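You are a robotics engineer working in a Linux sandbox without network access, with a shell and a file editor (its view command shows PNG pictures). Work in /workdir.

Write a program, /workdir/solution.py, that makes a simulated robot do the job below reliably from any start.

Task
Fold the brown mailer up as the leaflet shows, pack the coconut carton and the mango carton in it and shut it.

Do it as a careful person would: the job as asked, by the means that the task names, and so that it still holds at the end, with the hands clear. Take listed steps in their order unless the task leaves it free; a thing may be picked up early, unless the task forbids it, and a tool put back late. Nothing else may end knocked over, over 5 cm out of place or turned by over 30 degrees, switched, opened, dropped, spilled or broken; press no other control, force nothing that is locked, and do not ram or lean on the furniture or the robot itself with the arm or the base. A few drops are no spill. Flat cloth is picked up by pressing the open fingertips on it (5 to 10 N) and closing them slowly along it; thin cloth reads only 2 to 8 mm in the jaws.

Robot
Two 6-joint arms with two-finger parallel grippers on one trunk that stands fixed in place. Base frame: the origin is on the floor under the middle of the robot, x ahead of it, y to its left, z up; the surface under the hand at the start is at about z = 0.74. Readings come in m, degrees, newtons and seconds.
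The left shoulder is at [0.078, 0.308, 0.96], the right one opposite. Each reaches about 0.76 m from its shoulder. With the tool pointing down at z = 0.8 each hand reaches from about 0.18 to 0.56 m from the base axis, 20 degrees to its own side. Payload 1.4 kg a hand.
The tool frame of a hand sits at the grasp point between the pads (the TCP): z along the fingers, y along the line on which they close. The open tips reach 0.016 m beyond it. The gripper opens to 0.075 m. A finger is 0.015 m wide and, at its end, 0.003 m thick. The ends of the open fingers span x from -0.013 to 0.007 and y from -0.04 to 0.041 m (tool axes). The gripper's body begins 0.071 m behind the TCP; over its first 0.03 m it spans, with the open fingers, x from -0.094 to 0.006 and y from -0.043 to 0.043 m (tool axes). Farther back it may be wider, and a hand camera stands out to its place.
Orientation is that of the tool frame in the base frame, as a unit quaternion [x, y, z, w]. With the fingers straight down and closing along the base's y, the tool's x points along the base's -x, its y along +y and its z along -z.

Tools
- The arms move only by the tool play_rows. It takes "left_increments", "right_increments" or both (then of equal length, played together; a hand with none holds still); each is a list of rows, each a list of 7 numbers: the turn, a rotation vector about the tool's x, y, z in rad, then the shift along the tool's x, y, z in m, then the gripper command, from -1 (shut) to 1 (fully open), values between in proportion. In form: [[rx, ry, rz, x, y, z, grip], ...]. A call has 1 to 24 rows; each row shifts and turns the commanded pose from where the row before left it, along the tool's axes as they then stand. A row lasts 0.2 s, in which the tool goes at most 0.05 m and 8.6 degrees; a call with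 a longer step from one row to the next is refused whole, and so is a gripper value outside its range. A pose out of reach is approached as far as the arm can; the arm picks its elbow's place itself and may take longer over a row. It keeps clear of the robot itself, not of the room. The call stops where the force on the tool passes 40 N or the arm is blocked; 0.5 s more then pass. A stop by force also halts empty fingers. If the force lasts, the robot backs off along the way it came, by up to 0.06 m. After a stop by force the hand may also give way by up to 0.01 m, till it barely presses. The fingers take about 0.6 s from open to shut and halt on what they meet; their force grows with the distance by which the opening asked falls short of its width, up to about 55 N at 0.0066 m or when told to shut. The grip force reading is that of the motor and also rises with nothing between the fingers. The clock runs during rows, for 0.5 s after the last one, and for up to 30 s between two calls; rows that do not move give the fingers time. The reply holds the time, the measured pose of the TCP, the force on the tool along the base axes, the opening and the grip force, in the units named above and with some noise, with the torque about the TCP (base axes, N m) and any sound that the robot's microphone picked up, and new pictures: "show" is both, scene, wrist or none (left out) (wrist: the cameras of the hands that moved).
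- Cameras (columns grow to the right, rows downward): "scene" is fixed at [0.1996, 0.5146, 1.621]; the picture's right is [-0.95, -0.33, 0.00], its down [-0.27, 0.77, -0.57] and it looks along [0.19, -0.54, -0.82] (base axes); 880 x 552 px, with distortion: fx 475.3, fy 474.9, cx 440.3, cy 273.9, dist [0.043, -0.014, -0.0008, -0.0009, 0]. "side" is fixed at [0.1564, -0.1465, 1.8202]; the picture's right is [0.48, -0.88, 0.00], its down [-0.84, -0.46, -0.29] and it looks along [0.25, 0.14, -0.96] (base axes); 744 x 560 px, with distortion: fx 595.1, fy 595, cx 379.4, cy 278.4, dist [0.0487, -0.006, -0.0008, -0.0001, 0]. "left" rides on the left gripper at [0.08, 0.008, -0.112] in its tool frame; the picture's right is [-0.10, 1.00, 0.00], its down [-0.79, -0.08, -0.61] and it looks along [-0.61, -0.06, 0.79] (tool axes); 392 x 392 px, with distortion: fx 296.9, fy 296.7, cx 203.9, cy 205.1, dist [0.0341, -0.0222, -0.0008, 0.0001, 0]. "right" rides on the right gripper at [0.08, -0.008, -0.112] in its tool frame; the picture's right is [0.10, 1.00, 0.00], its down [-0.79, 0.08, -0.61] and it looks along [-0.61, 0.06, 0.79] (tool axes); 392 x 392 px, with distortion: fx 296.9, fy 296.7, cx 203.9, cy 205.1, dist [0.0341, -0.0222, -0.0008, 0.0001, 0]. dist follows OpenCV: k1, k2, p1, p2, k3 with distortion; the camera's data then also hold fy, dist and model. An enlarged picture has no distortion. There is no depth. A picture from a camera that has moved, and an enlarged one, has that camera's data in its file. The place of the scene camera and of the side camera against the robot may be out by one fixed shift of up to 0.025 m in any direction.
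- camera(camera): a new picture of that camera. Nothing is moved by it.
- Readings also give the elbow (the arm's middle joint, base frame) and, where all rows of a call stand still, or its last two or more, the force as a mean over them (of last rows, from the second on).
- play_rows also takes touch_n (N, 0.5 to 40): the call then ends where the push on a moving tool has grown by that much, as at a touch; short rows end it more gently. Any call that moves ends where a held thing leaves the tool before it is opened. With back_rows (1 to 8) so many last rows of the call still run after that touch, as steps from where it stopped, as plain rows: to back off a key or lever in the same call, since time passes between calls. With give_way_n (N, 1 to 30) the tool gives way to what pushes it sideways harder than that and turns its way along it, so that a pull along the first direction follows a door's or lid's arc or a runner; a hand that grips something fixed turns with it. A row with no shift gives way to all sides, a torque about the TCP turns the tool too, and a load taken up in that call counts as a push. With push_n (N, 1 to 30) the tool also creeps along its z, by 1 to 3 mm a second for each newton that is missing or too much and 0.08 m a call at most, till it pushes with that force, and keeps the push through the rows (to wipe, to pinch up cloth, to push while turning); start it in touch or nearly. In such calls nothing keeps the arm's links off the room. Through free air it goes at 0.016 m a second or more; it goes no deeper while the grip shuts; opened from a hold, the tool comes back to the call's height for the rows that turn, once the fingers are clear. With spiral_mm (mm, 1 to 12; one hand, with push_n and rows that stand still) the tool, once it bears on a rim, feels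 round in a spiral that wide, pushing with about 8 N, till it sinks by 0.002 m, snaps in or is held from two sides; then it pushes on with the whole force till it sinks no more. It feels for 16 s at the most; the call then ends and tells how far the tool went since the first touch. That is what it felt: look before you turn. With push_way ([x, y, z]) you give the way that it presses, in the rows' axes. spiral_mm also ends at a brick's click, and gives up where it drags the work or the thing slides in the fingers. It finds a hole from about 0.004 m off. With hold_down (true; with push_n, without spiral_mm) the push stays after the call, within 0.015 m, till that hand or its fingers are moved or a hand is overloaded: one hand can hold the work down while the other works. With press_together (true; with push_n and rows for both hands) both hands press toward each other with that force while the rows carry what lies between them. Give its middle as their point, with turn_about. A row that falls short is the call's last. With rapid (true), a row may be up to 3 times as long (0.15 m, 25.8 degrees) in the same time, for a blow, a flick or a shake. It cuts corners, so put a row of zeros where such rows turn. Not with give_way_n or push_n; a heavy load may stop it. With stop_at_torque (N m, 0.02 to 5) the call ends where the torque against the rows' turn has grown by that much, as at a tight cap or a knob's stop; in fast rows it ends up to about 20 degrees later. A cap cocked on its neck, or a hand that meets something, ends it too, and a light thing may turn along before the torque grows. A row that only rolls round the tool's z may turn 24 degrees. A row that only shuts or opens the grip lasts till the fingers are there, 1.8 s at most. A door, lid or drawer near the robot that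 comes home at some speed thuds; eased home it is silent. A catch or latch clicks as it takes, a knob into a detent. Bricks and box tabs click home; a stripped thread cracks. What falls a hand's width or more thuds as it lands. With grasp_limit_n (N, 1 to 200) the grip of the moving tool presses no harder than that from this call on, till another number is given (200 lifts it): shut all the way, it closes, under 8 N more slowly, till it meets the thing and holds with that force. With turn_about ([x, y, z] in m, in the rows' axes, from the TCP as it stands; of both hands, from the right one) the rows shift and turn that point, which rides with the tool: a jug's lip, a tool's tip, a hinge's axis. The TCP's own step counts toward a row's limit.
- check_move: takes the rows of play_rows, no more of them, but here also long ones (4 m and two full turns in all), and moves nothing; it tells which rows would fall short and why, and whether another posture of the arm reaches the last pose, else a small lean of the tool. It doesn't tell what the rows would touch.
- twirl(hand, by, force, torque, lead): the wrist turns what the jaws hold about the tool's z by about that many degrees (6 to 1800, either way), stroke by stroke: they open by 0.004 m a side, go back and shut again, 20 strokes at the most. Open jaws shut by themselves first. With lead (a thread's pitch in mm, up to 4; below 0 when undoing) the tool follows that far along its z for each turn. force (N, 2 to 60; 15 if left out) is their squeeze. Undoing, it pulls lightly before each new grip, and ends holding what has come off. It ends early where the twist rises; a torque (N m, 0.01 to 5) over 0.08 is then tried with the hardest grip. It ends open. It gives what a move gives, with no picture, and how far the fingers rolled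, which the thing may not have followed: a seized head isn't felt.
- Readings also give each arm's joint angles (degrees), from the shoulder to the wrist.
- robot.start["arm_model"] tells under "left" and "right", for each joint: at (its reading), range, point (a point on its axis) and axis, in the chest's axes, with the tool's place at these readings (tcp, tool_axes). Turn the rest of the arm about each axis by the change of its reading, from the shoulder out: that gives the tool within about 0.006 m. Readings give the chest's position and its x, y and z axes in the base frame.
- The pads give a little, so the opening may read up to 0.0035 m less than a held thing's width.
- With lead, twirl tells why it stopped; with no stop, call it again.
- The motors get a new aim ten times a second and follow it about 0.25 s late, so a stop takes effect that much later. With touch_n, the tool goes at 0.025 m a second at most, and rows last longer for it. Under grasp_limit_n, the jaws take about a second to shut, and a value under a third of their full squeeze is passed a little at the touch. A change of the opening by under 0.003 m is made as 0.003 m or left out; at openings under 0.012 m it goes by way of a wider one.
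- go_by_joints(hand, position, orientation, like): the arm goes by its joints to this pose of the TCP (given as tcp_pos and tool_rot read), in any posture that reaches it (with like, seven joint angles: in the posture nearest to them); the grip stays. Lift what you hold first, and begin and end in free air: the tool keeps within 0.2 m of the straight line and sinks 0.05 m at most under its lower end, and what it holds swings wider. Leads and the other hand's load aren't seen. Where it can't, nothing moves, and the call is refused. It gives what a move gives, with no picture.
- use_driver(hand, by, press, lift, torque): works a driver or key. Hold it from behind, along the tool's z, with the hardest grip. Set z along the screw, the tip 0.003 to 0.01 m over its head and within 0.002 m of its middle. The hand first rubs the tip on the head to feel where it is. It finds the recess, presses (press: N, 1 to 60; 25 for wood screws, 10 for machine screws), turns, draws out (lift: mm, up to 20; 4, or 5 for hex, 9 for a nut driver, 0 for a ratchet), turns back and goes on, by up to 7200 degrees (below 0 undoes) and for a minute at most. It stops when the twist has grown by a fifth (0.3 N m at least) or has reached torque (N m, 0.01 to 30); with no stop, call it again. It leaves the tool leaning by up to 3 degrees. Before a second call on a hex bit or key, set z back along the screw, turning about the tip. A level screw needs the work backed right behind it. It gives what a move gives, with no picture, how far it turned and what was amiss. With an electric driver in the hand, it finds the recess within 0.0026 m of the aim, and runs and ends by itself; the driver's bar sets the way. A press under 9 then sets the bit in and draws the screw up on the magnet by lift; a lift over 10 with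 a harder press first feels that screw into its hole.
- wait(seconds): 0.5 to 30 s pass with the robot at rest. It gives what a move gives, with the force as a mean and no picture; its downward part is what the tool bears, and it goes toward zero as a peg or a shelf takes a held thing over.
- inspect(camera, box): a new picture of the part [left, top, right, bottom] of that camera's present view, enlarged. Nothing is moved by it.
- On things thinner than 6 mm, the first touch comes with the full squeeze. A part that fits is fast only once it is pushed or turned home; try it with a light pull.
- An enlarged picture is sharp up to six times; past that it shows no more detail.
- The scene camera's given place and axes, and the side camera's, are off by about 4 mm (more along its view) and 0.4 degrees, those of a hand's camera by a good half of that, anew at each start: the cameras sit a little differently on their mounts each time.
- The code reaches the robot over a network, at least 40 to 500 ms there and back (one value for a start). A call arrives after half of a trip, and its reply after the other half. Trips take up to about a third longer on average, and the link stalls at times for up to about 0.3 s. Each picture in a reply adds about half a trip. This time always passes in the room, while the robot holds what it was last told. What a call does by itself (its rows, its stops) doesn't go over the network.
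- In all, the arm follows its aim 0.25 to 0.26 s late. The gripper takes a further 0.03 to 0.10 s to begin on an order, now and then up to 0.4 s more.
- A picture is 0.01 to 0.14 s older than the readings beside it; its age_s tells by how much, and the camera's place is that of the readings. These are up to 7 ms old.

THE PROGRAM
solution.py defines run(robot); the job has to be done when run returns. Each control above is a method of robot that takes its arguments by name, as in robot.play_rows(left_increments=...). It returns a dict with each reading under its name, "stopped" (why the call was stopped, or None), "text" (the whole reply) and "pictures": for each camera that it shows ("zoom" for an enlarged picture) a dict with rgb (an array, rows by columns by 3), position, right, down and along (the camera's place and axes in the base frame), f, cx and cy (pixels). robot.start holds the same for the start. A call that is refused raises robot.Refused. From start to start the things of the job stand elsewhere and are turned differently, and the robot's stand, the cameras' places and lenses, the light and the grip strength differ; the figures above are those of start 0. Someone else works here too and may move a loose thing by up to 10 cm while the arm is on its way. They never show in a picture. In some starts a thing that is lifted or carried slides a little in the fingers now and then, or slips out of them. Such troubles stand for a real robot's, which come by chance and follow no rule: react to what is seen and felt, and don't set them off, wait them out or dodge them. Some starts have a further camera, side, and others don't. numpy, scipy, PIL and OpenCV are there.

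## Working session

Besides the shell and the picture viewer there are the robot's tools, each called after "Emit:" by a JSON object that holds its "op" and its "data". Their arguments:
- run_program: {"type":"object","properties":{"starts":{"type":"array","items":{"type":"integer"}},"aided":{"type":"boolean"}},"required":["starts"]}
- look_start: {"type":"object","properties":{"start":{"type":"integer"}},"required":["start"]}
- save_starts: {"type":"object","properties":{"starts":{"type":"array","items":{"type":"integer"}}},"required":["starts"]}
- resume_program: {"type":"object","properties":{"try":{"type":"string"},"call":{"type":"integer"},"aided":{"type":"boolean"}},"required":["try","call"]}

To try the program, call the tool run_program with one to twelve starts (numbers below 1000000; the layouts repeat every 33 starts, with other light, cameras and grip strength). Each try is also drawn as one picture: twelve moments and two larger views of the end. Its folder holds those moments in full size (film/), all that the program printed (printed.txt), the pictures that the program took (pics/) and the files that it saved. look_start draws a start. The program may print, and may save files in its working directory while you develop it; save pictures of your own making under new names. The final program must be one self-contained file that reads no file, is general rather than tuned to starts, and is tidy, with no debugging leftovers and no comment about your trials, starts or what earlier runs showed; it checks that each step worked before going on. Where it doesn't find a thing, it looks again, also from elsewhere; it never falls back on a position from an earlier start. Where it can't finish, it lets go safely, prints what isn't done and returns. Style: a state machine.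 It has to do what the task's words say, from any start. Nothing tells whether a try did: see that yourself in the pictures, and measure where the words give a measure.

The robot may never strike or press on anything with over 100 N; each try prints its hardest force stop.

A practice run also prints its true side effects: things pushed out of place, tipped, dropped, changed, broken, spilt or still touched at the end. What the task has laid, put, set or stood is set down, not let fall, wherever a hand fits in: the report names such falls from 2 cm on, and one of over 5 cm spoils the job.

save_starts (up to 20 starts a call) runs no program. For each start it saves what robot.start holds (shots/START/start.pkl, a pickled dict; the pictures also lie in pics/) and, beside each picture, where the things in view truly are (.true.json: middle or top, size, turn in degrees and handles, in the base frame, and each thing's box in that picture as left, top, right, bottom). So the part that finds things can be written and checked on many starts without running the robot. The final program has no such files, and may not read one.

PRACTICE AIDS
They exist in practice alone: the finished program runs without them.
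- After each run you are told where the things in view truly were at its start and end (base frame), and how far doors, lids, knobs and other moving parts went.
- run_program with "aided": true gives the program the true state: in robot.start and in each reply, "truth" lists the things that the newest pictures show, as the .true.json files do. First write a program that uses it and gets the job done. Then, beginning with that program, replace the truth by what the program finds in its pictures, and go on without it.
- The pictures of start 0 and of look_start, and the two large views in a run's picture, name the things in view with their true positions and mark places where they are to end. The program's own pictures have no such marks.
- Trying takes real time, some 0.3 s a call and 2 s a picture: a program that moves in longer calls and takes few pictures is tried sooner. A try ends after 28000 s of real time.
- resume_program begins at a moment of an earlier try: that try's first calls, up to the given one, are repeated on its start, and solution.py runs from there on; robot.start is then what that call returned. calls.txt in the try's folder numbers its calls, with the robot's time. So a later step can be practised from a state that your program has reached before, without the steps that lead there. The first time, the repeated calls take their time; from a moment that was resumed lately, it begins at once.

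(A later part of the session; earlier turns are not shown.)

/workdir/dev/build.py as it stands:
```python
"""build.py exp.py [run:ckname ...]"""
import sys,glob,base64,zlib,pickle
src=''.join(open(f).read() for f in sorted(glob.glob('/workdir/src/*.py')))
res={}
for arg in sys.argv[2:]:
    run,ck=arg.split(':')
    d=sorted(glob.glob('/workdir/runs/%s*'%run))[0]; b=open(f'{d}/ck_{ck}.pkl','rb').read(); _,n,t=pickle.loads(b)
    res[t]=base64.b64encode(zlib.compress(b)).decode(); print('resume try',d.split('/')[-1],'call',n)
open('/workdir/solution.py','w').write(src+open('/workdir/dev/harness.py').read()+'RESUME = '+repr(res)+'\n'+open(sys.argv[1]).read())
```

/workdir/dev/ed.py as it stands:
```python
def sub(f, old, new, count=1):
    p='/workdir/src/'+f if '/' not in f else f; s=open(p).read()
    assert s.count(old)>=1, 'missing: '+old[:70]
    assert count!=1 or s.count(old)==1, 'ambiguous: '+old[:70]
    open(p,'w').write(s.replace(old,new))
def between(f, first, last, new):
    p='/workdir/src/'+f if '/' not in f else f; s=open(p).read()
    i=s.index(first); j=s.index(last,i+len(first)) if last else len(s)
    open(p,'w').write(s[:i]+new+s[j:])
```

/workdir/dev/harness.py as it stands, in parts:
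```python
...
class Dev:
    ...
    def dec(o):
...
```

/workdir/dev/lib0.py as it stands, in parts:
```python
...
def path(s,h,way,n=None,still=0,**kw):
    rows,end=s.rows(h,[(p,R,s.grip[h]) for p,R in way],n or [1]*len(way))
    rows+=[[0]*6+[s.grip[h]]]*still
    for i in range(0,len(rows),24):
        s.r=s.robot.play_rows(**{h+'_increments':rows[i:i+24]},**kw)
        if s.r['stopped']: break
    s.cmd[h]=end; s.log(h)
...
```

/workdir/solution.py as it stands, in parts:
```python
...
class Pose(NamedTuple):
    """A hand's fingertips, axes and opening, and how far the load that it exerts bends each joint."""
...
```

View /tmp/ends_093.png

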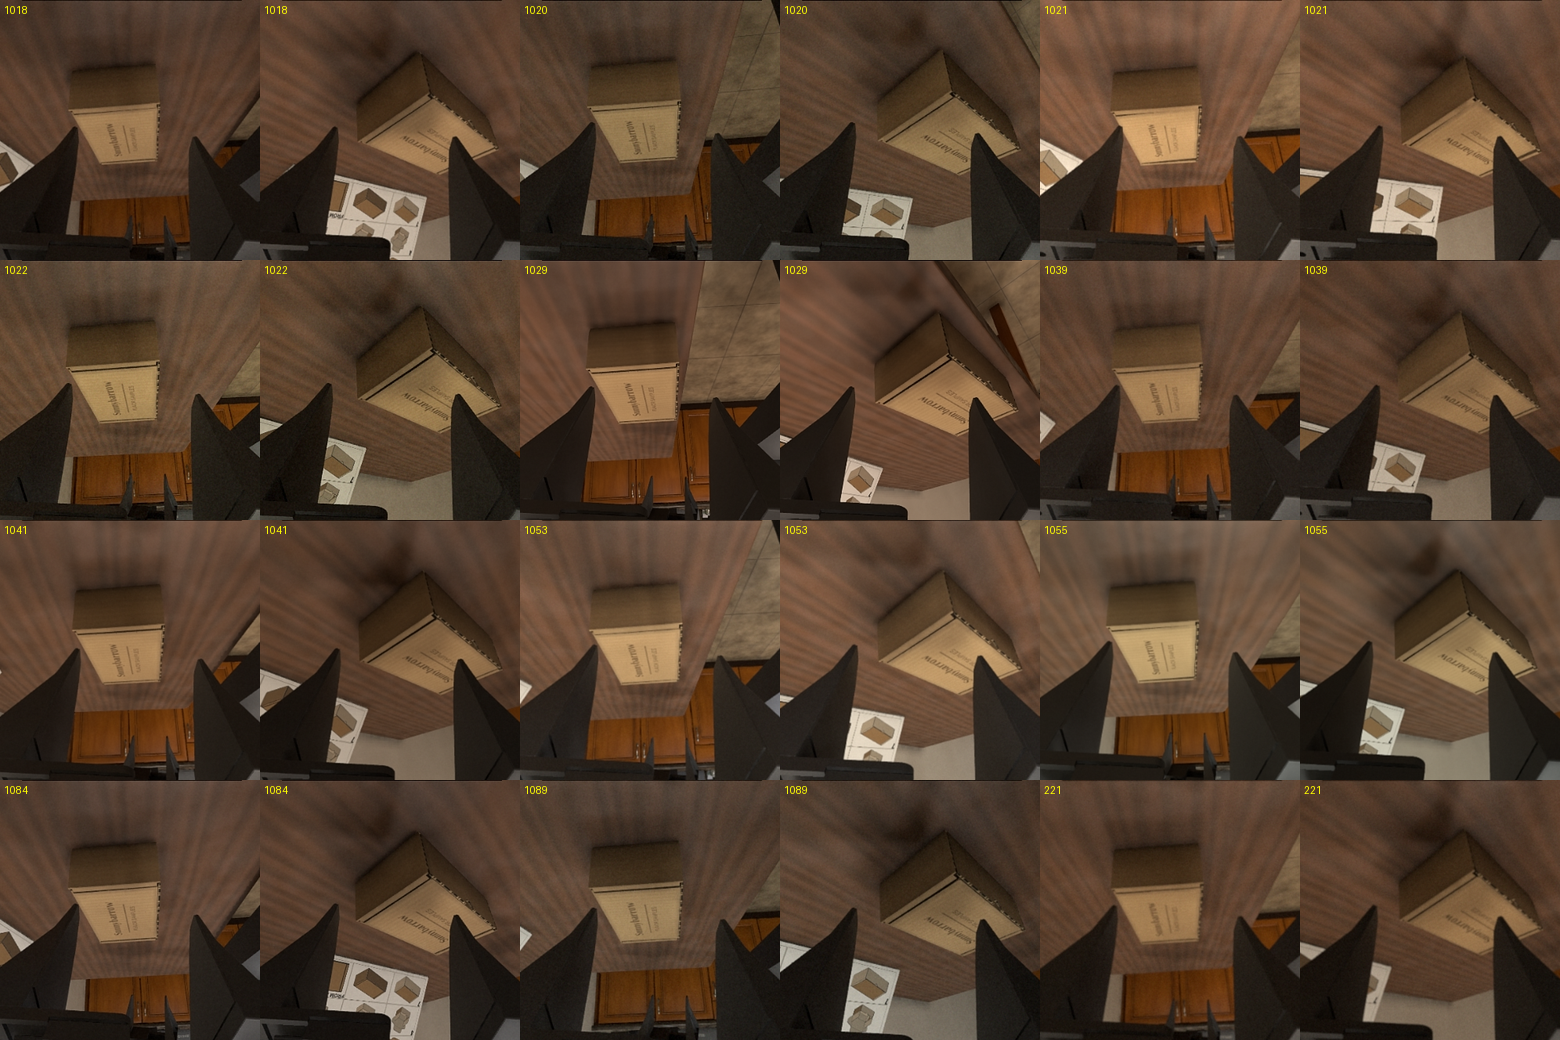

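```bash
cd /workdir && cat dev/harness.py; ls -t /tmp/e*.py /tmp/none.py | head -8; cat /tmp/none.py; sed -n 290,312p src/e_job.py
```

```text
# ======== DEV HARNESS ========
import re, pickle, base64, zlib, time as _time
np.set_printoptions(precision=1, suppress=True, linewidth=170)
OUT = {}; DATA = []
def say(*a):
    with open('log.txt', 'a') as f: print(*a, file=f)
def truth(r): return {t['name'].replace('brown mailer', 'm'): t for t in r.get('truth') or []}
SHORT = {'m front wall': 'front', 'm back wall': 'back', 'm lid': 'lid', 'm tuck flap': 'tuck'}
for _n, _s in (('left', 'L'), ('right', 'R')):
    SHORT.update({f'm {_n} outer wall': 'out' + _s, f'm {_n} wall top': 'top' + _s, f'm {_n} inner wall': 'in' + _s,
                  f'm {_n} front ear': 'fe' + _s, f'm {_n} back ear': 'be' + _s, f'm {_n} lid wing': 'w' + _s})
def true_angles(r): return {SHORT.get(k, k): v['now'] for k, v in truth(r).items() if 'now' in v}
def true_frame(r):
    t = truth(r); m = t.get('m')
    if not m: return None
    yaw = m['yaw']
    for a, b in (('right inner wall', 'left inner wall'), ('right outer wall', 'left outer wall')):
        if 'm ' + a in t and 'm ' + b in t and (a[6] == 'o' or max(abs(v['now']) for k, v in t.items() if 'now' in v) < 1):
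            key = 'pivot' if a[6] == 'o' else 'centre'
            d = np.array(t['m ' + a][key]) - t['m ' + b][key]; yaw = np.degrees(np.arctan2(d[1], d[0])); break
    return Frame(m['centre'][0] * 1000, m['centre'][1] * 1000, yaw)
def state_text(r):
    m = truth(r).get('m')
    return ('[%d %d %d %.0f/%d] ' % (*np.round(np.array(m['centre']) * 1000 - TABLE), m['yaw'], m['tilt']) if m else '') + \
        ' '.join(f'{k}={v:.{Dev.digits}f}' for k, v in sorted(true_angles(r).items()) if abs(v) > 1.5 and re.match(Dev.only, k))
class Dev:
    digits = 0; only = ''; told = True; all = False; job = None; quiet = True; stop = None; seen = {}; views = []; count = 0; last = ''
def other(arm):
    o = [a for a in Dev.job.arms if a is not arm][0]; F = o.force() @ (Dev.job.box or Frame(0, 0, 0)).axes
    return ' |O %.0f %.0f %.0f' % tuple(F) if np.linalg.norm(F) > 6 else ''
_call = Link.call
def call(self, name, **kw):
    Dev.count += 1; r = _call(self, name, **kw); job = Dev.job
    if name == 'play_rows' and job is not None:
        for arm in job.arms:
            if arm.name + '_increments' in kw:
                DATA.append((arm.side, arm.sent, arm.reading(), arm.force(), np.array(r[arm.name + '_torque']), bool(r['stopped']), Dev.count))
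                tip, axes = arm.pose()[:2]; B = job.box or Frame(0, 0, 0)
                f = lambda v, n=0: ' '.join(f'{x:.{n}f}' for x in v)
                st = state_text(r); snd = [l[:150] for l in r['text'].split('\n') if any(w in l.lower() for w in ('sound', 'click', 'hear', 'thud')) or arm.name + ' hand out of reach' in l]
                line = f"#{Dev.count} {r['time_s']:.0f}s {arm.name[0]} tip {f(B.local(tip))} |e {f((tip - arm.target()[0]) @ B.axes)} |F {f(arm.force() @ B.axes)} |g {arm.gap():.0f}" + other(arm) + \
                    (' STOP' if r['stopped'] else '') + (' ' + str(r['stopped'])[:260 if not Dev.told else 70] if r['stopped'] and 'touch_n' not in kw else '') + ' ' + ' '.join(snd)
                Dev.told = Dev.told or bool(r['stopped'] and 'touch_n' not in kw)
                if Dev.quiet and not (r['stopped'] and 'touch_n' not in kw) and not snd:
                    with open('full.txt', 'a') as g: print(line, st, file=g)
                    continue
                with open('full.txt', 'a') as g: print(line, st, file=g)
                if len(kw[arm.name + '_increments']) > 2 or st != Dev.last or r['stopped'] or Dev.all: say(line, st if st != Dev.last else '')
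                Dev.last = st
    return r
Link.call = call
def snap(name, cam='side', at=(0, 20, 40), half=200):
    job = Dev.job
    if DRY: return
    c, size = job.dev_cams[cam]; P = job.box.world(at)
    px = c.project(P); w = half * c.lens[0] / c.depth(P); H, W = size
    box = [max(0, px[0] - w), max(0, px[1] - w * H / W), min(W, px[0] + w), min(H, px[1] + w * H / W)]
    r = job.link.call('inspect', camera=cam, box=[int(b) for b in box])
    keep(name, r['pictures']['zoom']); say('snap', name, state_text(r)); Dev.last = state_text(r)
def keep(name, picture):
    job = Dev.job
    OUT[name] = dict(picture, truth=job.link.readings.get('truth'), box=job.box and (job.box.x, job.box.y, job.box.yaw),
                     arms=[(a.reading(), a.gap(), a.model.copy()) for a in job.arms])
def pack_state(job):
    robot = job.link.robot; job.link.robot = None; job.link.readings.pop('pictures', None)
    import io
    class P(pickle.Pickler):
        def reducer_override(self, o):
            if isinstance(o, type) and o.__module__ == Job.__module__: return (eval, (o.__name__, 'G'))
            return NotImplemented
    def enc(o, memo={}):
        if isinstance(o, (list, tuple)): return (list if isinstance(o, list) else tuple)(enc(x, memo) for x in o)
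        if isinstance(o, dict): return {k: enc(v, memo) for k, v in o.items()}
        if type(o).__module__ == Job.__module__:
            if id(o) not in memo:
                memo[id(o)] = d = {'__cls__': type(o).__name__}; d.update(enc(o.__dict__, memo))
            return memo[id(o)]
        return o
    blob = pickle.dumps((enc(job, {}), Dev.count, job.link.readings['time_s'])); job.link.robot = robot
    return blob
def unpack_state(blob, robot):
    memo = {}
    def dec(o):
        if isinstance(o, (list, tuple)): return type(o)(dec(x) for x in o)
        if isinstance(o, dict):
            if '__cls__' not in o: return {k: dec(v) for k, v in o.items()}
            if id(o) not in memo:
                memo[id(o)] = x = object.__new__(globals()[o['__cls__']])
                x.__dict__.update({k: dec(v) for k, v in o.items() if k != '__cls__'})
            return memo[id(o)]
        return o
    data, Dev.count, _ = pickle.loads(blob); job = dec(data); job.link.robot = robot
    return job
def mark(name):
    if DRY: return
    open(f'ck_{name}.pkl', 'wb').write(pack_state(Dev.job)); say(f'== ck {name} call {Dev.count}')
DRY = False
def dev_job(robot):
    if RESUME and robot.start['time_s'] > 0:
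        key = min(RESUME, key=lambda t: abs(t - robot.start['time_s']))
        job = unpack_state(zlib.decompress(base64.b64decode(RESUME[key])), robot)
    else:
        job = Job(robot); job.dev_state, job.dev_tries, job.dev_off = next(iter(STATES)), {}, (0, 0, 0)
        job.dev_cams = {k: (Camera.of(p), p['rgb'].shape[:2]) for k, p in robot.start.get('pictures', {}).items() if k in ('side', 'scene')}
    Dev.job = job
    return job
def run(robot):
    job = dev_job(robot)
    try: experiment(job)
    except Failed as e: say('FAILED', e)
    except Exception:
        import traceback; say(traceback.format_exc())
    finally: pickle.dump(OUT, open('out.pkl', 'wb')); pickle.dump(DATA, open('data.pkl', 'wb'))
def spy(cls, name, after):
    f = getattr(cls, name)
    def g(self, *a, **k):
        r = f(self, *a, **k); after(self, r, *a); return r
    setattr(cls, name, g)
def short(key): return {'outer': 'out', 'rim': 'top', 'inner': 'in', 'front ear': 'fe', 'back ear': 'be', 'wing': 'w'}.get(key[0], key[0]) + ' RL'[key[1]].strip()
def frame_off(job):
    t = true_frame(job.link.readings)
    return t and (job.box.x - t.x, job.box.y - t.y, wrap(job.box.yaw - t.yaw))
def calibrated(job, r, *a):
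    job.dev_off = frame_off(job) or (0, 0, 0)
    say('  calibrated', ''.join(ADD), '[%.0f %.0f %.1f]' % (job.box.x, job.box.y, job.box.yaw), 'minus truth %.1f %.1f %.1f' % job.dev_off); ADD.clear()
ADD = []
spy(Calibration, 'add', lambda s, r, *a: ADD.append('01'[r]))
spy(Bench, 'calibrate', calibrated)
spy(Bench, 'survey', lambda j, r: say('  near', j.table.near, 'station', j.station.x))
spy(Bench, 'take', lambda s, r, n, g: say('  took', n, s.load.arm.name, r, 'gap %.1f' % s.load.arm.gap()))
_view, _look, _advance, _recover, _read, _find = Bench.view, Bench.look, advance, Job.recover, read_mailer, find
def view(self, camera, trim=0.0):
    v = _view(self, camera, trim); Dev.seen.update(true_angles(self.link.readings)); Dev.views.append(v); Dev.frame = true_frame(self.link.readings); return v
def plain(v): return dict(rgb=v.rgb, hidden=np.packbits(v.hidden), origin=v.camera.origin, axes=v.camera.axes, lens=v.camera.lens)
def read_mailer(*a):
    r = _read(*a); Dev.agree.append(r[2]); return r
def find(view, shape, *a):
    r = _find(view, shape, *a)
    if shape is not MAILER and Dev.job.dev_state.startswith('packXX'):
        say('  found', shape.name, Dev.job.box.local(r[0].origin), 'yaw %.0f agree %.2f' % (wrap(r[0].yaw - Dev.job.box.yaw), r[1]))
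        OUT[f'{Dev.count}_inside'] = dict(views=[plain(view)], frame=(Dev.job.box.x, Dev.job.box.y, Dev.job.box.yaw), name=shape.name, angles=dict(Dev.job.angles))
    return r
def look(self, side, moved):
    Dev.seen, Dev.views, Dev.agree, before, t0 = {}, [], [], ((self.box.x, self.box.y, self.box.yaw), dict(self.angles)), _time.process_time()
    try: return _look(self, side, moved)
    finally:
        if len(Dev.views) >= 2:
            t = Dev.frame; off = t and np.array([self.box.x - t.x, self.box.y - t.y, wrap(self.box.yaw - t.yaw)]) - self.dev_off
            OUT[f'{Dev.count}_{self.dev_state}'] = dict(views=[plain(v) for v in Dev.views[-2:]], side=side, before=before, moved=moved, frame=(self.box.x, self.box.y, self.box.yaw),
                angles=dict(self.angles), truth=dict(Dev.seen), true_frame=t and tuple(np.array([t.x, t.y, t.yaw]) + self.dev_off))
            keys = list(moved) + [k for k in MAILER.panels if k not in moved and abs(Dev.seen.get(short(k), self.angle(*k)) - self.angle(*k)) > 6]
            say('  look', ' RL'[side], '[%.0f %.0f %.0f]' % (self.box.x, self.box.y, self.box.yaw), 'off %.0f %.0f %.1f' % tuple(off) if t else '', 'a%.2f' % max(Dev.agree, default=0) + '!' * (len(Dev.agree) > 1),
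                ' '.join(('' if k in moved else '*') + f"{short(k)}={self.angle(*k):.0f}/" + ('%.0f' % Dev.seen[short(k)] if short(k) in Dev.seen else '?') for k in keys), '%.0fs' % (_time.process_time() - t0) * (_time.process_time() - t0 > 12))
def recover(self):
    import sys
    say('  TROUBLE', str(sys.exc_info()[1])[:110], '#%d' % Dev.count); _recover(self)
def advance(job, name, tries):
    job.dev_state, job.dev_tries = name, dict(tries); n = list(STATES).index(name)
    if not DRY: open(f'ck_{n}' + (f'.{tries[name]}' if tries[name] else '') + '.pkl', 'wb').write(pack_state(job))
    if Dev.stop in (name, n): return None
    line = f"{n} {name}{' (again)' * bool(tries[name])} #{Dev.count} {job.link.readings['time_s']:.0f}s"
    say(line); print(line, file=open('full.txt', 'a'))
    if DRY: mark(name)
    nxt = _advance(job, name, tries)
    if nxt is None: say('DONE', '%.0fs' % job.link.readings['time_s'], state_text(job.link.readings))
    return nxt
Bench.view, Bench.look, Job.recover = view, look, recover
def print(*a, _print=print, **k):
    if k: _print(*a, **k)
    elif a[0] == 'Not done:': say('GAVE UP')
def experiment(job):
    finish(job, job.dev_state, Counter(job.dev_tries))
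/tmp/e_front.py
/tmp/e_hand.py
/tmp/e1.py
/tmp/ed1.py
/tmp/none.py
/tmp/e2.py
/tmp/e9.py
/tmp/e8.py

            raise Failed("the back wall won't stand upright")

    def roll_side(self, side):
        """One finger carries the inner wall over the ears and down; the other meets it outside the outer wall."""
        if side < 0:
            self.hold_side_wall(1)
        hand, _ = self.hands(side)
        now, clicks = min(self.angle("outer", side), 65), self.link.clicks

        def pose(outer, inner, load=0.0, drag=0.0):
            flap, angle = inner_wall(outer, inner / 2, ROLL_V), outer + inner
            # Pushed near its foot, the inner wall bends the wall's top first.
            reach = np.interp(angle, (105, 128, 165, 190), (45, 26, 26, 45))
            tip = flap.at(INNER, angle) + flap.at(reach - INNER, max(angle, 90), 3.5) - flap.point
            opening = np.interp(inner, (100, 125), (OPEN, SIDE_U + 3 - tip[0]))
            return hand.pose(tip, ROLL_AXES, opening, -RIGHT, load * 45 / reach * flap.along(angle + 90) - drag * UP)

        start = pose(now - 6, 16).moved(hand.vector(10 * RIGHT))
        hand.go([130, -30, 160], attitude(270, 30, 270), OPEN)
        hand.arrive([start.moved(60 * UP), start], 3.0)
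        way = [pose(outer, np.interp(outer, (now, now + 15, 88), (18, 35, 40)), 1.0) for outer in arc(now, 88)]
        way += [pose(90, inner, np.interp(inner, (40, 110, 130), (1.5, 2.5, 0)), np.interp(inner, (110, 130), (0, 2.5)))
                for inner in arc(46, 165)]
```

```bash
cd /workdir && for f in $(ls -t /tmp/e[0-9]*.py | head -3); do echo "== $f"; cat $f; done; cat dev/full.py | head -40; ls runs | sed 's/_start.*//' | uniq -c | tail -22 | tr '\n' ' '
```

```text
== /tmp/e1.py
def experiment(job):
    L,R=job.arms; Dev.quiet=True
    def show(tag):
        for a in (L,R):
            d=difference(a.sent,a.reading()); say(tag,a.name,'read',a.reading()[0],'read-sent',np.degrees(d[:3]),d[3:],'F',a.force())
    def still():
        job.link.play({a:[[0,0,0,0,0,0,-1]]*3 for a in (L,R)})
    def sync(a):
        tip,axes=a.sent
        r=job.link.call("go_by_joints",hand=a.name,position=((tip-FINGER*axes[:,2]+TABLE)/1000).tolist(),orientation=Rotation.from_matrix(axes).as_quat().tolist(),like=job.link.readings[a.name+"_joint angles"])
        say('sync',r['time_s'],r['text'][:300].replace('\n',' / '))
    def ram():
        rows=R.rows([R.target().moved(-(R.target().tip[2]+45)*UP)],6)
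        r=job.link.call('play_rows',right_increments=rows[:24]); say('ram',r['stopped']); R.stay()
    pl,pr=drag_pose(L,np.array([400,120,60.])),drag_pose(R,np.array([400,-130,60.]))
    L.swing(pl); L.learn(); L.follow([pl],rest=2); R.swing(pr); R.learn(); R.follow([pr],rest=2); show('free')
    say(job.link.readings['time_s']); sync(L); show('synced'); still(); show('still')
    sr=R.steady.copy()
    ram(); show('stop1'); still(); show('still'); R.steady=sr; R.follow([pr],rest=2); show('back'); sync(R); show('synced')
    L.follow([pl.moved(-52*UP)],step=10,rest=1); L.follow([pl.moved(-62*UP)],step=4,rest=1); L.hold_down(23); show('hold')
    ram(); show('stop2'); R.steady=sr; R.follow([pr],rest=2); show('back'); L.follow([pl],rest=2); show('Lup'); sync(L); show('synced'); sync(R); show('synced')
    L.follow([pl.moved(-52*UP)],step=10,rest=1); L.follow([L.exerting(pl.moved(-58*UP),-20*UP)],step=4,rest=1); show('press')
    ram(); show('stop3'); R.steady=sr; R.follow([pr],rest=2); show('back'); L.follow([pl],rest=2); show('Lup'); sync(L); show('synced')
== /tmp/e2.py
def fine(job, label):
    r = job.link.call('wait', seconds=0.5); a = true_angles(r)
    say(label, ' '.join('%s=%.1f' % (k, a[k]) for k in ('outR', 'topR', 'inR', 'back') if k in a), 'gap %.2f grasp %.1f' % (job.arms[1].gap(), r['right_grasp_force']), 'F', job.arms[1].force(), 'clicks', job.link.clicks)
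def experiment(job):
    Dev.quiet = True
    hand = job.hands(1)[0]; arm = hand.arm
    def bear(force, opening, height=18, du=0, fv=0.15, **k):
        pose = hand.pose([SIDE_U - RIM / 2 + du, ROLL_V, height], ROLL_AXES, opening)
        arm.follow([arm.exerting(pose, force * hand.vector([0, fv, -1]), JAW_ROOT)], step=6, rest=2, **k)
    for limit in LIMITS:
        bear(3, 17, 21)
        arm.grip(0, 7, grasp_limit_n=limit); fine(job, 'limit %g' % limit)
        bear(14, 0); fine(job, ' bear14'); bear(26, 0); fine(job, ' bear26')
        if job.link.clicks: break
    bear(26, 14); fine(job, 'open')
    bear(32, 14); fine(job, 'open')
LIMITS = (16, 13, 11, 9, 7, 5)
== /tmp/e9.py
def look(job, side, label, both=True):
    """dev: pictures from the look-outs, belief from the truth"""
    hand = job.hands(side)[0]
    tall = job.angles.get(('back', 0), 0) > 45
    for k, (p, cam) in enumerate((((140, -70, 140), 305), ((175, -30, 150) if tall else (150, 10, 140), 5))):
        if DRY or both or k == 0:
            hand.go(p, attitude(cam), OPEN, rest=2)
            if not DRY: keep(f'{label}_{k}', dict(job.link.call('camera', camera=hand.arm.name)['pictures'][hand.arm.name], arm=side))
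    if DRY:
        if label == 'back': job.angles['back', 0] = 89
        return
    r = job.link.readings
    for cam in (hand.arm.name, 'scene', 'side'):
        if cam != hand.arm.name: r = job.link.call('camera', camera=cam)
        job.box = true_frame(r) or job.box
        for k, v in true_angles(r).items():
            name = {'out': 'outer', 'top': 'rim', 'in': 'inner', 'fe': 'front ear', 'be': 'back ear', 'w': 'wing'}.get(k[:-1])
            job.angles[(name, 1 if k[-1] == 'R' else -1) if name else (k, 0)] = v
        if true_frame(r) and len(true_angles(r)) >= 9: break
    for k in range(2):
        if f'{label}_{k}' in OUT: OUT[f'{label}_{k}'].update(frame=(job.box.x, job.box.y, job.box.yaw), angles=dict(job.angles))
    say(label, '[%.0f %.0f %.0f]' % (job.box.x, job.box.y, job.box.yaw), ' '.join(f"{k[0].replace(' ', '_')}{' +-'[k[1]].strip()}={v:.0f}" for k, v in sorted(job.angles.items()) if abs(v - Dev.said.get(k, 0)) > 1.5))
    Dev.said = dict(job.angles)
Dev.said = {}
def A(job, name, side, default):
    return default if DRY else job.angles.get((name, side), default)
def s_front(job):
    job.start_front_wall(); look(job, 1, 'started')
    job.flatten_front_ear(A(job, 'front', 0, 15)); look(job, 1, 'flat')
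    job.bend_front_wall(A(job, 'front', 0, 10), 154, 7); look(job, 1, 'wall')
def s_right(job):
    hand, holder = job.hands(1)
    holder.rise(40); holder.press(55, 28, attitude(270, 10, 0))
    job.turn_front_ear(1, A(job, 'front', 0, 87)); look(job, 1, 'feR')
    job.turn_back_ear(1); look(job, 1, 'beR')
    job.bend_side(1); look(job, 1, 'stripR')
def s_left(job):
    hand, holder = job.hands(1)
    holder.rise(100); holder.go([150, -20, 140], attitude(270))
    hand.go([50, -28, 150], attitude(270, 16, 270))
    hand.press(50, -28, attitude(270, 16, 270)); look(job, -1, 'swap')
    job.turn_front_ear(-1, A(job, 'front', 0, 85)); look(job, -1, 'feL')
    job.turn_back_ear(-1); look(job, -1, 'beL')
def s_back(job):
    hand, holder = job.hands(1)
    holder.go([130, 80, 110], attitude(270))
    job.raise_back_wall(); job.angles['back', 0] = 89; look(job, 1, 'back')
    job.nudge_front_wall(1); look(job, 1, 'nudged')
def s_rollR(job):
    job.hands(1)[0].go([130, -30, 150], attitude(270, 30, 270), 75)
    job.roll_side(1, A(job, 'outer', 1, 35)); job.seat_side(1)
def s_rollL(job):
    hand = job.hands(-1)[0]
    hand.arm.grip(46); hand.arm.shift(hand.vector([5, -30, 80])); look(job, -1, 'seatedR')
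    job.bend_side(-1); look(job, -1, 'stripL')
    hand = job.hands(-1)[0]; hand.go([130, -30, 150], attitude(270, 30, 270), 75)
    job.roll_side(-1, A(job, 'outer', -1, 35)); job.seat_side(-1)
    job.let_go_of_side(1); job.let_go_of_side(-1)
    job.hands(1)[0].go([260, -20, 170], attitude(0, 40, 0), 56); look(job, -1, 'sides')
def s_pack(job):
    for k, name in enumerate(('coconut', 'mango')):
        if not DRY: job.pack(true_carton(job, name), CARD + 21 * k)
        look(job, 2 * k - 1, 'packed' + name)
        job.hands(2 * k - 1)[0].go([260, -20, 170], attitude(0, 40, 0), 56)
def s_wings(job):
    for side in (-1, 1):
        job.hold_front_wall(-side); look(job, side, 'held%d' % side)
        job.fold_wing(side, A(job, 'lid', 0, 0)); look(job, side, 'wing%d' % side)
        if side < 0: job.let_go_of_front_wall(1); job.hands(1)[0].go([200, -40, 170], attitude(0, 30, 0), 56)
    job.fold_tuck(A(job, 'lid', 0, 0)); look(job, 1, 'tuck')
    job.let_go_of_front_wall(-1); look(job, -1, 'free')
def s_shut(job):
    job.hands(-1)[0].go([150, -20, 150], attitude(270, 35, 0), 0)
    job.hold_rim(-1); look(job, 1, 'rim')
    job.hands(1)[0].go([150, -20, 240], attitude(0, 35, 0), 30)
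    job.lower_lid(A(job, 'lid', 0, -6), A(job, 'tuck', 0, 60))
    job.hands(1)[0].rise(130); look(job, 1, 'low')
    job.press_lid(); look(job, 1, 'shut')
    hand = job.hands(-1)[0]; hand.arm.shift(hand.vector([60, 0, 90])); look(job, 1, 'end')
STEPS = [s_front, s_right, s_left, s_back, s_rollR, s_rollL, s_pack, s_wings, s_shut]
def steps(job, first=0, last=99):
    for step in STEPS[first:last]:
        step(job); mark(step.__name__[2:])
def experiment(job):
    for a in job.arms: job.aside(a)
    job.link.clicks = 5; job.link.__class__.clicks = 0
    Job.seat_side = lambda s, side: s.hands(side)[0].go([90, 23, 18], ROLL_AXES, 9)
    job.hands(1)[0].arm.swing(job.hands(1)[0].pose([150, -20, 150], attitude(270))); job.hands(-1)[0].arm.swing(job.hands(-1)[0].pose([150, -20, 150], attitude(270)))
    steps(job)
"""full.py run start from to [regex of angles]"""
import sys,glob,re
d=sorted(glob.glob('/workdir/runs/%s_start%s'%(sys.argv[1],sys.argv[2])))[-1]; a,b=int(sys.argv[3]),int(sys.argv[4]); pat=sys.argv[5] if len(sys.argv)>5 else 'zzz'; last=''
for l in open(d+'/full.txt'):
    m=re.match(r'#(\d+) \d+s (.) tip (.*)',l)
    if m and a<=int(m[1])<=b:
        rest=m[3]; st=re.search(r'\[\d+ -?\d+ -?\d+ -?\d+/\d+\]',rest); ang=' '.join(x for x in re.findall(r'\w+=-?\d+',rest) if re.match(pat,x))
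        head=re.split(r' \[\d|\w+=-?\d',rest)[0]; head=re.sub(r'STOP stopped in row \d+ \(\w+ hand\):','STOP',head); head=re.sub(r'\w+ hand out of reach, approached as far as the arm can','OOR',head)
        s=(st[0] if st else ''); print(m[1],m[2],head.strip()[:int(sys.argv[6]) if len(sys.argv)>6 else 100],s if s!=last else '',ang); last=s
      1 067       1 068       8 069       1 070       1 071       8 072       1 073       1 074       1 075       1 076       1 077       1 078      12 079       1 080      12 081      12 082       4 083      12 084      12 085       1 086      12 087      12 093 
```

```bash
cd /workdir && python - <<'E'
import sys; sys.path.insert(0,'dev')
from ed import sub
sub('/workdir/dev/harness.py',"job = dec(data); job.link.robot = robot\n","job = dec(data); job.link.robot = robot\n    job.rests = {k: Pose(*v) for k, v in job.rests.items()}\n")
E
cat > /tmp/e10.py <<'E'
Dev.stop = 'bend the left side'
E
python dev/build.py /tmp/e10.py; tail -3 solution.py
```

```text
    finish(job, job.dev_state, Counter(job.dev_tries))
RESUME = {}
Dev.stop = 'bend the left side'
```

Emit:
{"op": "run_program", "data": {"starts": [1053,1018,1039,1041], "aided": true}}

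```text
start 1053: the program ran to its end; ended at 1108 s after 461 calls; force stops 0; side effects: none; picture: runs/094_start1053/film.png
truly, at the start (base frame, m): brown mailer middle [0.491, 0.062, 0.741], turned 98.0 degrees; coconut carton middle [0.545, 0.341, 0.75], turned -139.0 degrees; brown mailer inside top [0.487, 0.062, 0.743], turned 98.0 degrees; mango carton middle [0.483, -0.339, 0.75], turned -59.0 degrees; brown mailer right inner wall middle [0.462, 0.254, 0.741], turned to 0.0 degrees (shut 90.0, open 0.0); brown mailer right wall top middle [0.467, 0.22, 0.741], turned to 0.0 degrees (shut 90.0, open 0.0); brown mailer right back ear middle [0.388, 0.163, 0.741], turned to 0.0 degrees (shut 90.0, open 0.0)
truly, at the end (base frame, m): brown mailer middle [0.409, -0.088, 0.741], turned -101.0 degrees; coconut carton middle [0.452, 0.375, 0.75], turned 179.0 degrees; brown mailer inside top [0.413, -0.088, 0.743], turned -101.0 degrees; mango carton middle [0.481, -0.328, 0.75], turned -62.0 degrees
truly, parts that move: brown mailer right inner wall turns from 90 (shut) to 0 (open) degrees: 0 at the start, 0 to 101.6 on the way, 89.8 at the end; brown mailer right wall top turns from 90 (shut) to 0 (open) degrees: 0 at the start, -0.1 to 98.5 on the way, 90.7 at the end; brown mailer right back ear turns from 90 (shut) to 0 (open) degrees: 0 at the start, 0 to 151.4 on the way, 89.5 at the end; brown mailer right outer wall turns from 90 (shut) to 0 (open) degrees: -0 at the start, -0 to 90.4 on the way, 89.6 at the end; brown mailer right front ear turns from 90 (shut) to 0 (open) degrees: -0 at the start, -50.7 to 156.7 on the way, 89.5 at the end; brown mailer right lid wing turns from 90 (shut) to 0 (open) degrees: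 0 at the start, 0 to 0.1 on the way, 0.1 at the end; brown mailer back wall turns from 90 (shut) to 0 (open) degrees: -0 at the start, -0 to 90 on the way, 86.7 at the end; brown mailer lid turns from 90 (shut) to 0 (open) degrees: -0 at the start, -0.1 to 0.1 on the way, 0.1 at the end

start 1018: the program ran to its end; ended at 1047 s after 451 calls; force stops 0; side effects: none; picture: runs/094_start1018/film.png
truly, at the start (base frame, m): brown mailer middle [0.379, 0.0, 0.741], turned 139.0 degrees; coconut carton middle [0.505, 0.393, 0.75], turned -143.0 degrees; brown mailer inside top [0.376, -0.003, 0.743], turned 139.0 degrees; mango carton middle [0.468, -0.224, 0.75], turned 41.0 degrees; brown mailer left lid wing middle [0.342, -0.2, 0.741], turned to 0.0 degrees (shut 90.0, open 0.0); brown mailer left back ear middle [0.408, -0.141, 0.741], turned to 0.0 degrees (shut 90.0, open 0.0); brown mailer lid middle [0.264, -0.131, 0.741], turned to -0.0 degrees (shut 90.0, open 0.0); brown mailer back wall middle [0.321, -0.066, 0.741], turned to -0.0 degrees (shut 90.0, open 0.0); brown mailer right front ear middle [0.35, 0.141, 0.741], turned to -0.0 degrees (shut 90.0, open 0.0); brown mailer right wall top middle [0.259, 0.106, 0.741], turned to 0.0 degrees (shut 90.0, open 0.0); brown mailer right inner wall middle [0.233, 0.129, 0.741], turned to 0.0 degrees (shut 90.0, open 0.0); brown mailer left outer wall middle [0.473, -0.082, 0.741], turned to -0.0 degrees (shut 90.0, open 0.0); brown mailer right outer wall middle [0.285, 0.083, 0.741], turned to -0.0 degrees (shut 90.0, open 0.0); brown mailer left wall top middle [0.499, -0.105, 0.741], turned to 0.0 degrees (shut 90.0, open 0.0); brown mailer tuck flap middle [0.209, -0.193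, 0.741], turned to -0.0 degrees (shut 90.0, open 0.0); brown mailer left inner wall middle [0.525, -0.128, 0.741], turned to 0.0 degrees (shut 90.0, open 0.0)
truly, at the end (base frame, m): brown mailer middle [0.404, -0.092, 0.742], turned -100.0 degrees; coconut carton middle [0.505, 0.393, 0.75], turned -143.0 degrees; brown mailer inside top [0.408, -0.093, 0.743], turned -100.0 degrees; mango carton middle [0.46, -0.377, 0.75], turned 0.0 degrees
truly, parts that move: brown mailer left lid wing turns from 90 (shut) to 0 (open) degrees: 0 at the start, 0 to 0.6 on the way, 0.5 at the end; brown mailer left back ear turns from 90 (shut) to 0 (open) degrees: 0 at the start, 0 to 150.8 on the way, 75.8 at the end; brown mailer lid turns from 90 (shut) to 0 (open) degrees: -0 at the start, -1.6 to -0 on the way, -1.3 at the end; brown mailer back wall turns from 90 (shut) to 0 (open) degrees: -0 at the start, -0 to 89.8 on the way, 89.7 at the end; brown mailer right front ear turns from 90 (shut) to 0 (open) degrees: -0 at the start, -38.2 to 147.4 on the way, 89.5 at the end; brown mailer right wall top turns from 90 (shut) to 0 (open) degrees: 0 at the start, -0.1 to 99.3 on the way, 91.9 at the end; brown mailer right inner wall turns from 90 (shut) to 0 (open) degrees: 0 at the start, 0 to 110.5 on the way, 88.6 at the end; brown mailer left outer wall turns from 90 (shut) to 0 (open) degrees: -0 at the start, -0 to 0.7 on the way, 0.1 at the end

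start 1039: the program ran to its end; ended at 923 s after 450 calls; force stops 0; side effects: none; picture: runs/094_start1039/film.png
truly, at the start (base frame, m): brown mailer middle [0.381, -0.052, 0.741], turned 122.0 degrees; coconut carton middle [0.45, 0.292, 0.75], turned -111.0 degrees; brown mailer inside top [0.378, -0.054, 0.743], turned 122.0 degrees; mango carton middle [0.532, -0.333, 0.75], turned 126.0 degrees; brown mailer left lid wing middle [0.287, -0.233, 0.741], turned to 0.0 degrees (shut 90.0, open 0.0); brown mailer right inner wall middle [0.28, 0.113, 0.741], turned to 0.0 degrees (shut 90.0, open 0.0); brown mailer right wall top middle [0.298, 0.084, 0.741], turned to 0.0 degrees (shut 90.0, open 0.0); brown mailer left back ear middle [0.368, -0.196, 0.741], turned to 0.0 degrees (shut 90.0, open 0.0); brown mailer right front ear middle [0.395, 0.091, 0.741], turned to -0.0 degrees (shut 90.0, open 0.0); brown mailer left inner wall middle [0.483, -0.218, 0.741], turned to 0.0 degrees (shut 90.0, open 0.0); brown mailer right outer wall middle [0.316, 0.054, 0.741], turned to -0.0 degrees (shut 90.0, open 0.0); brown mailer tuck flap middle [0.162, -0.187, 0.741], turned to -0.0 degrees (shut 90.0, open 0.0); brown mailer left wall top middle [0.465, -0.189, 0.741], turned to 0.0 degrees (shut 90.0, open 0.0)
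truly, at the end (base frame, m): brown mailer middle [0.424, -0.077, 0.741], turned -101.0 degrees; coconut carton middle [0.47, 0.369, 0.75], turned 180.0 degrees; brown mailer inside top [0.428, -0.078, 0.743], turned -101.0 degrees; mango carton middle [0.532, -0.333, 0.75], turned 126.0 degrees
truly, parts that move: brown mailer left lid wing turns from 90 (shut) to 0 (open) degrees: 0 at the start, 0 to 0.6 on the way, 0.6 at the end; brown mailer right inner wall turns from 90 (shut) to 0 (open) degrees: 0 at the start, 0 to 107.3 on the way, 89.9 at the end; brown mailer right wall top turns from 90 (shut) to 0 (open) degrees: 0 at the start, -0.1 to 99.1 on the way, 90.5 at the end; brown mailer left back ear turns from 90 (shut) to 0 (open) degrees: 0 at the start, 0 to 151.1 on the way, 75 at the end; brown mailer right front ear turns from 90 (shut) to 0 (open) degrees: -0 at the start, -44.2 to 154.1 on the way, 89.5 at the end; brown mailer left inner wall turns from 90 (shut) to 0 (open) degrees: 0 at the start, 0 to 0.1 on the way, 0 at the end; brown mailer right outer wall turns from 90 (shut) to 0 (open) degrees: -0 at the start, -0 to 90.4 on the way, 89.6 at the end; brown mailer tuck flap turns from 90 (shut) to 0 (open) degrees: -0 at the start, -0 to 0.1 on the way, 0.1 at the end

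start 1041: the program ran to its end; ended at 1080 s after 471 calls; force stops 1, the hardest at 40 N; side effects: none; picture: runs/094_start1041/film.png
truly, at the start (base frame, m): brown mailer middle [0.315, -0.005, 0.741], turned -61.0 degrees; coconut carton middle [0.444, 0.351, 0.75], turned -17.0 degrees; brown mailer inside top [0.318, -0.003, 0.743], turned -61.0 degrees; mango carton middle [0.33, -0.445, 0.75], turned -62.0 degrees; brown mailer left inner wall middle [0.222, 0.165, 0.741], turned to 0.0 degrees (shut 90.0, open 0.0); brown mailer right front ear middle [0.294, -0.148, 0.741], turned to -0.0 degrees (shut 90.0, open 0.0); brown mailer right inner wall middle [0.407, -0.176, 0.741], turned to 0.0 degrees (shut 90.0, open 0.0); brown mailer left wall top middle [0.238, 0.135, 0.741], turned to 0.0 degrees (shut 90.0, open 0.0); brown mailer left lid wing middle [0.418, 0.171, 0.741], turned to 0.0 degrees (shut 90.0, open 0.0); brown mailer left back ear middle [0.336, 0.137, 0.741], turned to 0.0 degrees (shut 90.0, open 0.0); brown mailer right wall top middle [0.391, -0.146, 0.741], turned to 0.0 degrees (shut 90.0, open 0.0); brown mailer left outer wall middle [0.255, 0.104, 0.741], turned to -0.0 degrees (shut 90.0, open 0.0); brown mailer right outer wall middle [0.374, -0.115, 0.741], turned to -0.0 degrees (shut 90.0, open 0.0)
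truly, at the end (base frame, m): brown mailer middle [0.401, -0.073, 0.741], turned -97.0 degrees; coconut carton middle [0.444, 0.351, 0.75], turned -17.0 degrees; brown mailer inside top [0.405, -0.074, 0.743], turned -97.0 degrees; mango carton middle [0.33, -0.445, 0.75], turned -62.0 degrees
truly, parts that move: brown mailer left inner wall turns from 90 (shut) to 0 (open) degrees: 0 at the start, 0 to 0.1 on the way, 0.1 at the end; brown mailer right front ear turns from 90 (shut) to 0 (open) degrees: -0 at the start, -52.1 to 154.7 on the way, 89.5 at the end; brown mailer right inner wall turns from 90 (shut) to 0 (open) degrees: 0 at the start, 0 to 109.6 on the way, 89.9 at the end; brown mailer left wall top turns from 90 (shut) to 0 (open) degrees: 0 at the start, -0.1 to 0 on the way, -0.1 at the end; brown mailer left lid wing turns from 90 (shut) to 0 (open) degrees: 0 at the start, 0 to 0.7 on the way, 0.6 at the end; brown mailer left back ear turns from 90 (shut) to 0 (open) degrees: 0 at the start, 0 to 149.5 on the way, 74.3 at the end; brown mailer right wall top turns from 90 (shut) to 0 (open) degrees: 0 at the start, -0.1 to 98.3 on the way, 90.5 at the end; brown mailer left outer wall turns from 90 (shut) to 0 (open) degrees: -0 at the start, -0 to 0.7 on the way, 0.1 at the end
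```

```bash
cd /workdir && cat src/*.py > solution.py && diff -q solution.py /tmp/solution_093.py; for s in 1041 1039 1053; do echo "== $s"; awk '/^5 bend the front/{p=1} /^6 draw/{p=0} p' runs/094_start$s/full.txt | cut -c1-190 | sed 's/\[[0-9 /-]*\]//' | head -18; done
```

```text
== 1041
5 bend the front wall #211 500s
#212 504s r tip 24 -106 98 |e 0 -3 -2 |F -1 1 -1 |g 50 |O -2 -2 23   feR=9 front=6
#213 506s r tip 25 -103 21 |e 1 0 1 |F 1 1 2 |g 50 |O -1 1 24   feR=9 front=6
#214 507s r tip 24 -102 13 |e 0 1 1 |F -0 -1 2 |g 50 |O -2 -2 23   feR=9 front=6
#215 509s r tip 19 -89 26 |e -5 -1 1 |F 1 -5 -3 |g 51 |O -2 -1 24   feR=9 front=18
#216 512s r tip 21 -74 50 |e -3 -5 0 |F 0 -9 0 |g 42 |O -3 -0 24   feR=9 front=45
#217 515s r tip 21 -36 62 |e -3 7 3 |F 1 -4 0 |g 29 |O -3 -1 24   feR=9 front=94
#218 517s r tip 22 -15 54 |e -2 1 3 |F -2 1 2 |g 29 STOP stopped in row 8 (left hand): the force on the tool passed its limit a   feR=2 front=120
#219 518s r tip 20 -18 54 |e -1 -3 -0 |F 1 -0 1 |g 29   feR=2 front=118
#220 520s r tip 20 -24 53 |e -2 -9 -1 |F 0 -1 1 |g 32   feR=4 front=110
#221 522s r tip 51 -33 148 |e -2 -7 -1 |F -1 -0 -2 |g 32   feR=9 front=62
#222 524s r tip 197 -40 172 |e -3 -10 2 |F -0 -2 -1 |g 75   feR=9 front=62
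#224 526s l tip -20 28 4 |e 1 -0 0 |F 0 2 2 |g 0   feR=9 front=62
#225 528s l tip -20 28 4 |e 1 -1 0 |F -1 2 2 |g 0   feR=9 front=62
#226 530s l tip -35 29 101 |e 5 1 -2 |F -0 0 -1 |g 0   feR=9 front=62
#227 534s l tip -193 -28 171 |e 7 2 1 |F 0 2 1 |g 75   feR=9 front=62
#229 538s r tip 138 -72 140 |e -2 -2 -0 |F 1 -2 -0 |g 75   feR=9 front=62
#231 541s r tip 169 -22 149 |e -1 -2 -1 |F -1 2 -1 |g 75   feR=9 front=62
== 1039
5 bend the front wall #204 430s
#205 433s r tip 23 -105 99 |e -1 -2 -1 |F -0 0 -0 |g 50 |O -3 -1 25   feR=10 front=8
#206 435s r tip 26 -99 19 |e 2 4 -0 |F -0 -1 1 |g 50 |O -2 -1 24   feR=10 front=8
#207 436s r tip 23 -103 20 |e -1 0 0 |F -1 1 -1 |g 50 |O -2 -0 23   feR=10 front=8
#208 437s r tip 23 -105 11 |e -1 -2 -1 |F 0 0 2 |g 50 |O -1 -2 24   feR=10 front=8
#209 439s r tip 19 -87 29 |e -5 -1 1 |F -1 -6 -2 |g 50 |O -1 -1 23   feR=10 front=22
#210 442s r tip 21 -70 52 |e -3 -3 2 |F -2 -4 -0 |g 40 |O -2 -1 24   feR=10 front=51
#211 444s r tip 21 -39 61 |e -3 3 2 |F 1 -5 2 |g 30 |O -3 0 24   feR=10 front=90
#212 446s r tip 21 -12 54 |e -3 3 3 |F 2 -4 2 |g 30 |O -3 -2 22   feR=2 front=120
#213 449s r tip 22 5 35 |e -2 1 4 |F 7 -8 18 |g 30 |O -2 -1 24   feL=-26 feR=-27 front=147
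#215 460s r tip 23 -54 59 |e -1 -1 2 |F -1 2 -1 |g 35 |O -2 -1 22   feL=-22 feR=-18 front=89
#216 460s r tip 40 -52 111 |e -9 5 4 |F 0 0 -2 |g 35 |O -3 0 24   feL=-22 feR=-18 front=89
#217 464s r tip 137 -70 139 |e -3 0 -1 |F 1 -1 -1 |g 75 |O -1 -2 22   feL=-22 feR=-18 front=89
#219 467s r tip 168 -20 148 |e -2 -0 -2 |F -2 2 0 |g 75 |O -1 -1 23   feL=-22 feR=-18 front=89
== 1053
5 bend the front wall #228 564s
#229 569s r tip 28 -105 99 |e 4 -2 -1 |F -2 1 -0 |g 50 |O -3 -1 25   feR=9 front=11
#230 571s r tip 22 -102 21 |e -2 0 2 |F 1 1 2 |g 50 |O -3 -0 24   feR=9 front=11
#231 572s r tip 23 -101 19 |e -1 1 -0 |F -0 -0 2 |g 50 |O -3 -0 24   feR=9 front=11
#232 573s r tip 23 -103 12 |e -1 0 0 |F -0 0 1 |g 50 |O -3 -2 23   feR=9 front=11
#233 576s r tip 19 -83 33 |e -5 1 1 |F 0 -4 -2 |g 51 |O -2 -1 25   feR=9 front=30
#234 578s r tip 19 -60 55 |e -5 3 2 |F 1 -4 -1 |g 38 |O -3 -1 24   feR=9 front=66
#235 581s r tip 21 -31 59 |e -3 6 1 |F 0 -5 1 |g 32 |O -3 -1 25   feR=9 front=101
#236 584s r tip 22 -7 47 |e -2 3 -1 |F 1 -4 3 |g 32 |O -2 0 24   front=131
#237 586s r tip 22 3 34 |e -2 -2 3 |F 7 -7 19 |g 32 |O -3 0 24   feL=-29 feR=-30 front=148
#239 597s r tip 23 -52 57 |e -1 1 -0 |F -1 3 0 |g 34 |O -2 -0 24   feL=-27 feR=-25 front=90
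#240 598s r tip 43 -50 109 |e -6 7 2 |F -0 -0 -1 |g 34 |O -4 0 24   feL=-27 feR=-25 front=90
#241 602s r tip 139 -67 137 |e -1 3 -3 |F 1 -2 -1 |g 75 |O -3 -0 23   feL=-27 feR=-25 front=90
#243 606s r tip 170 -16 148 |e 0 4 -2 |F -1 2 -1 |g 75 |O -3 -0 24   feL=-27 feR=-25 front=90
```

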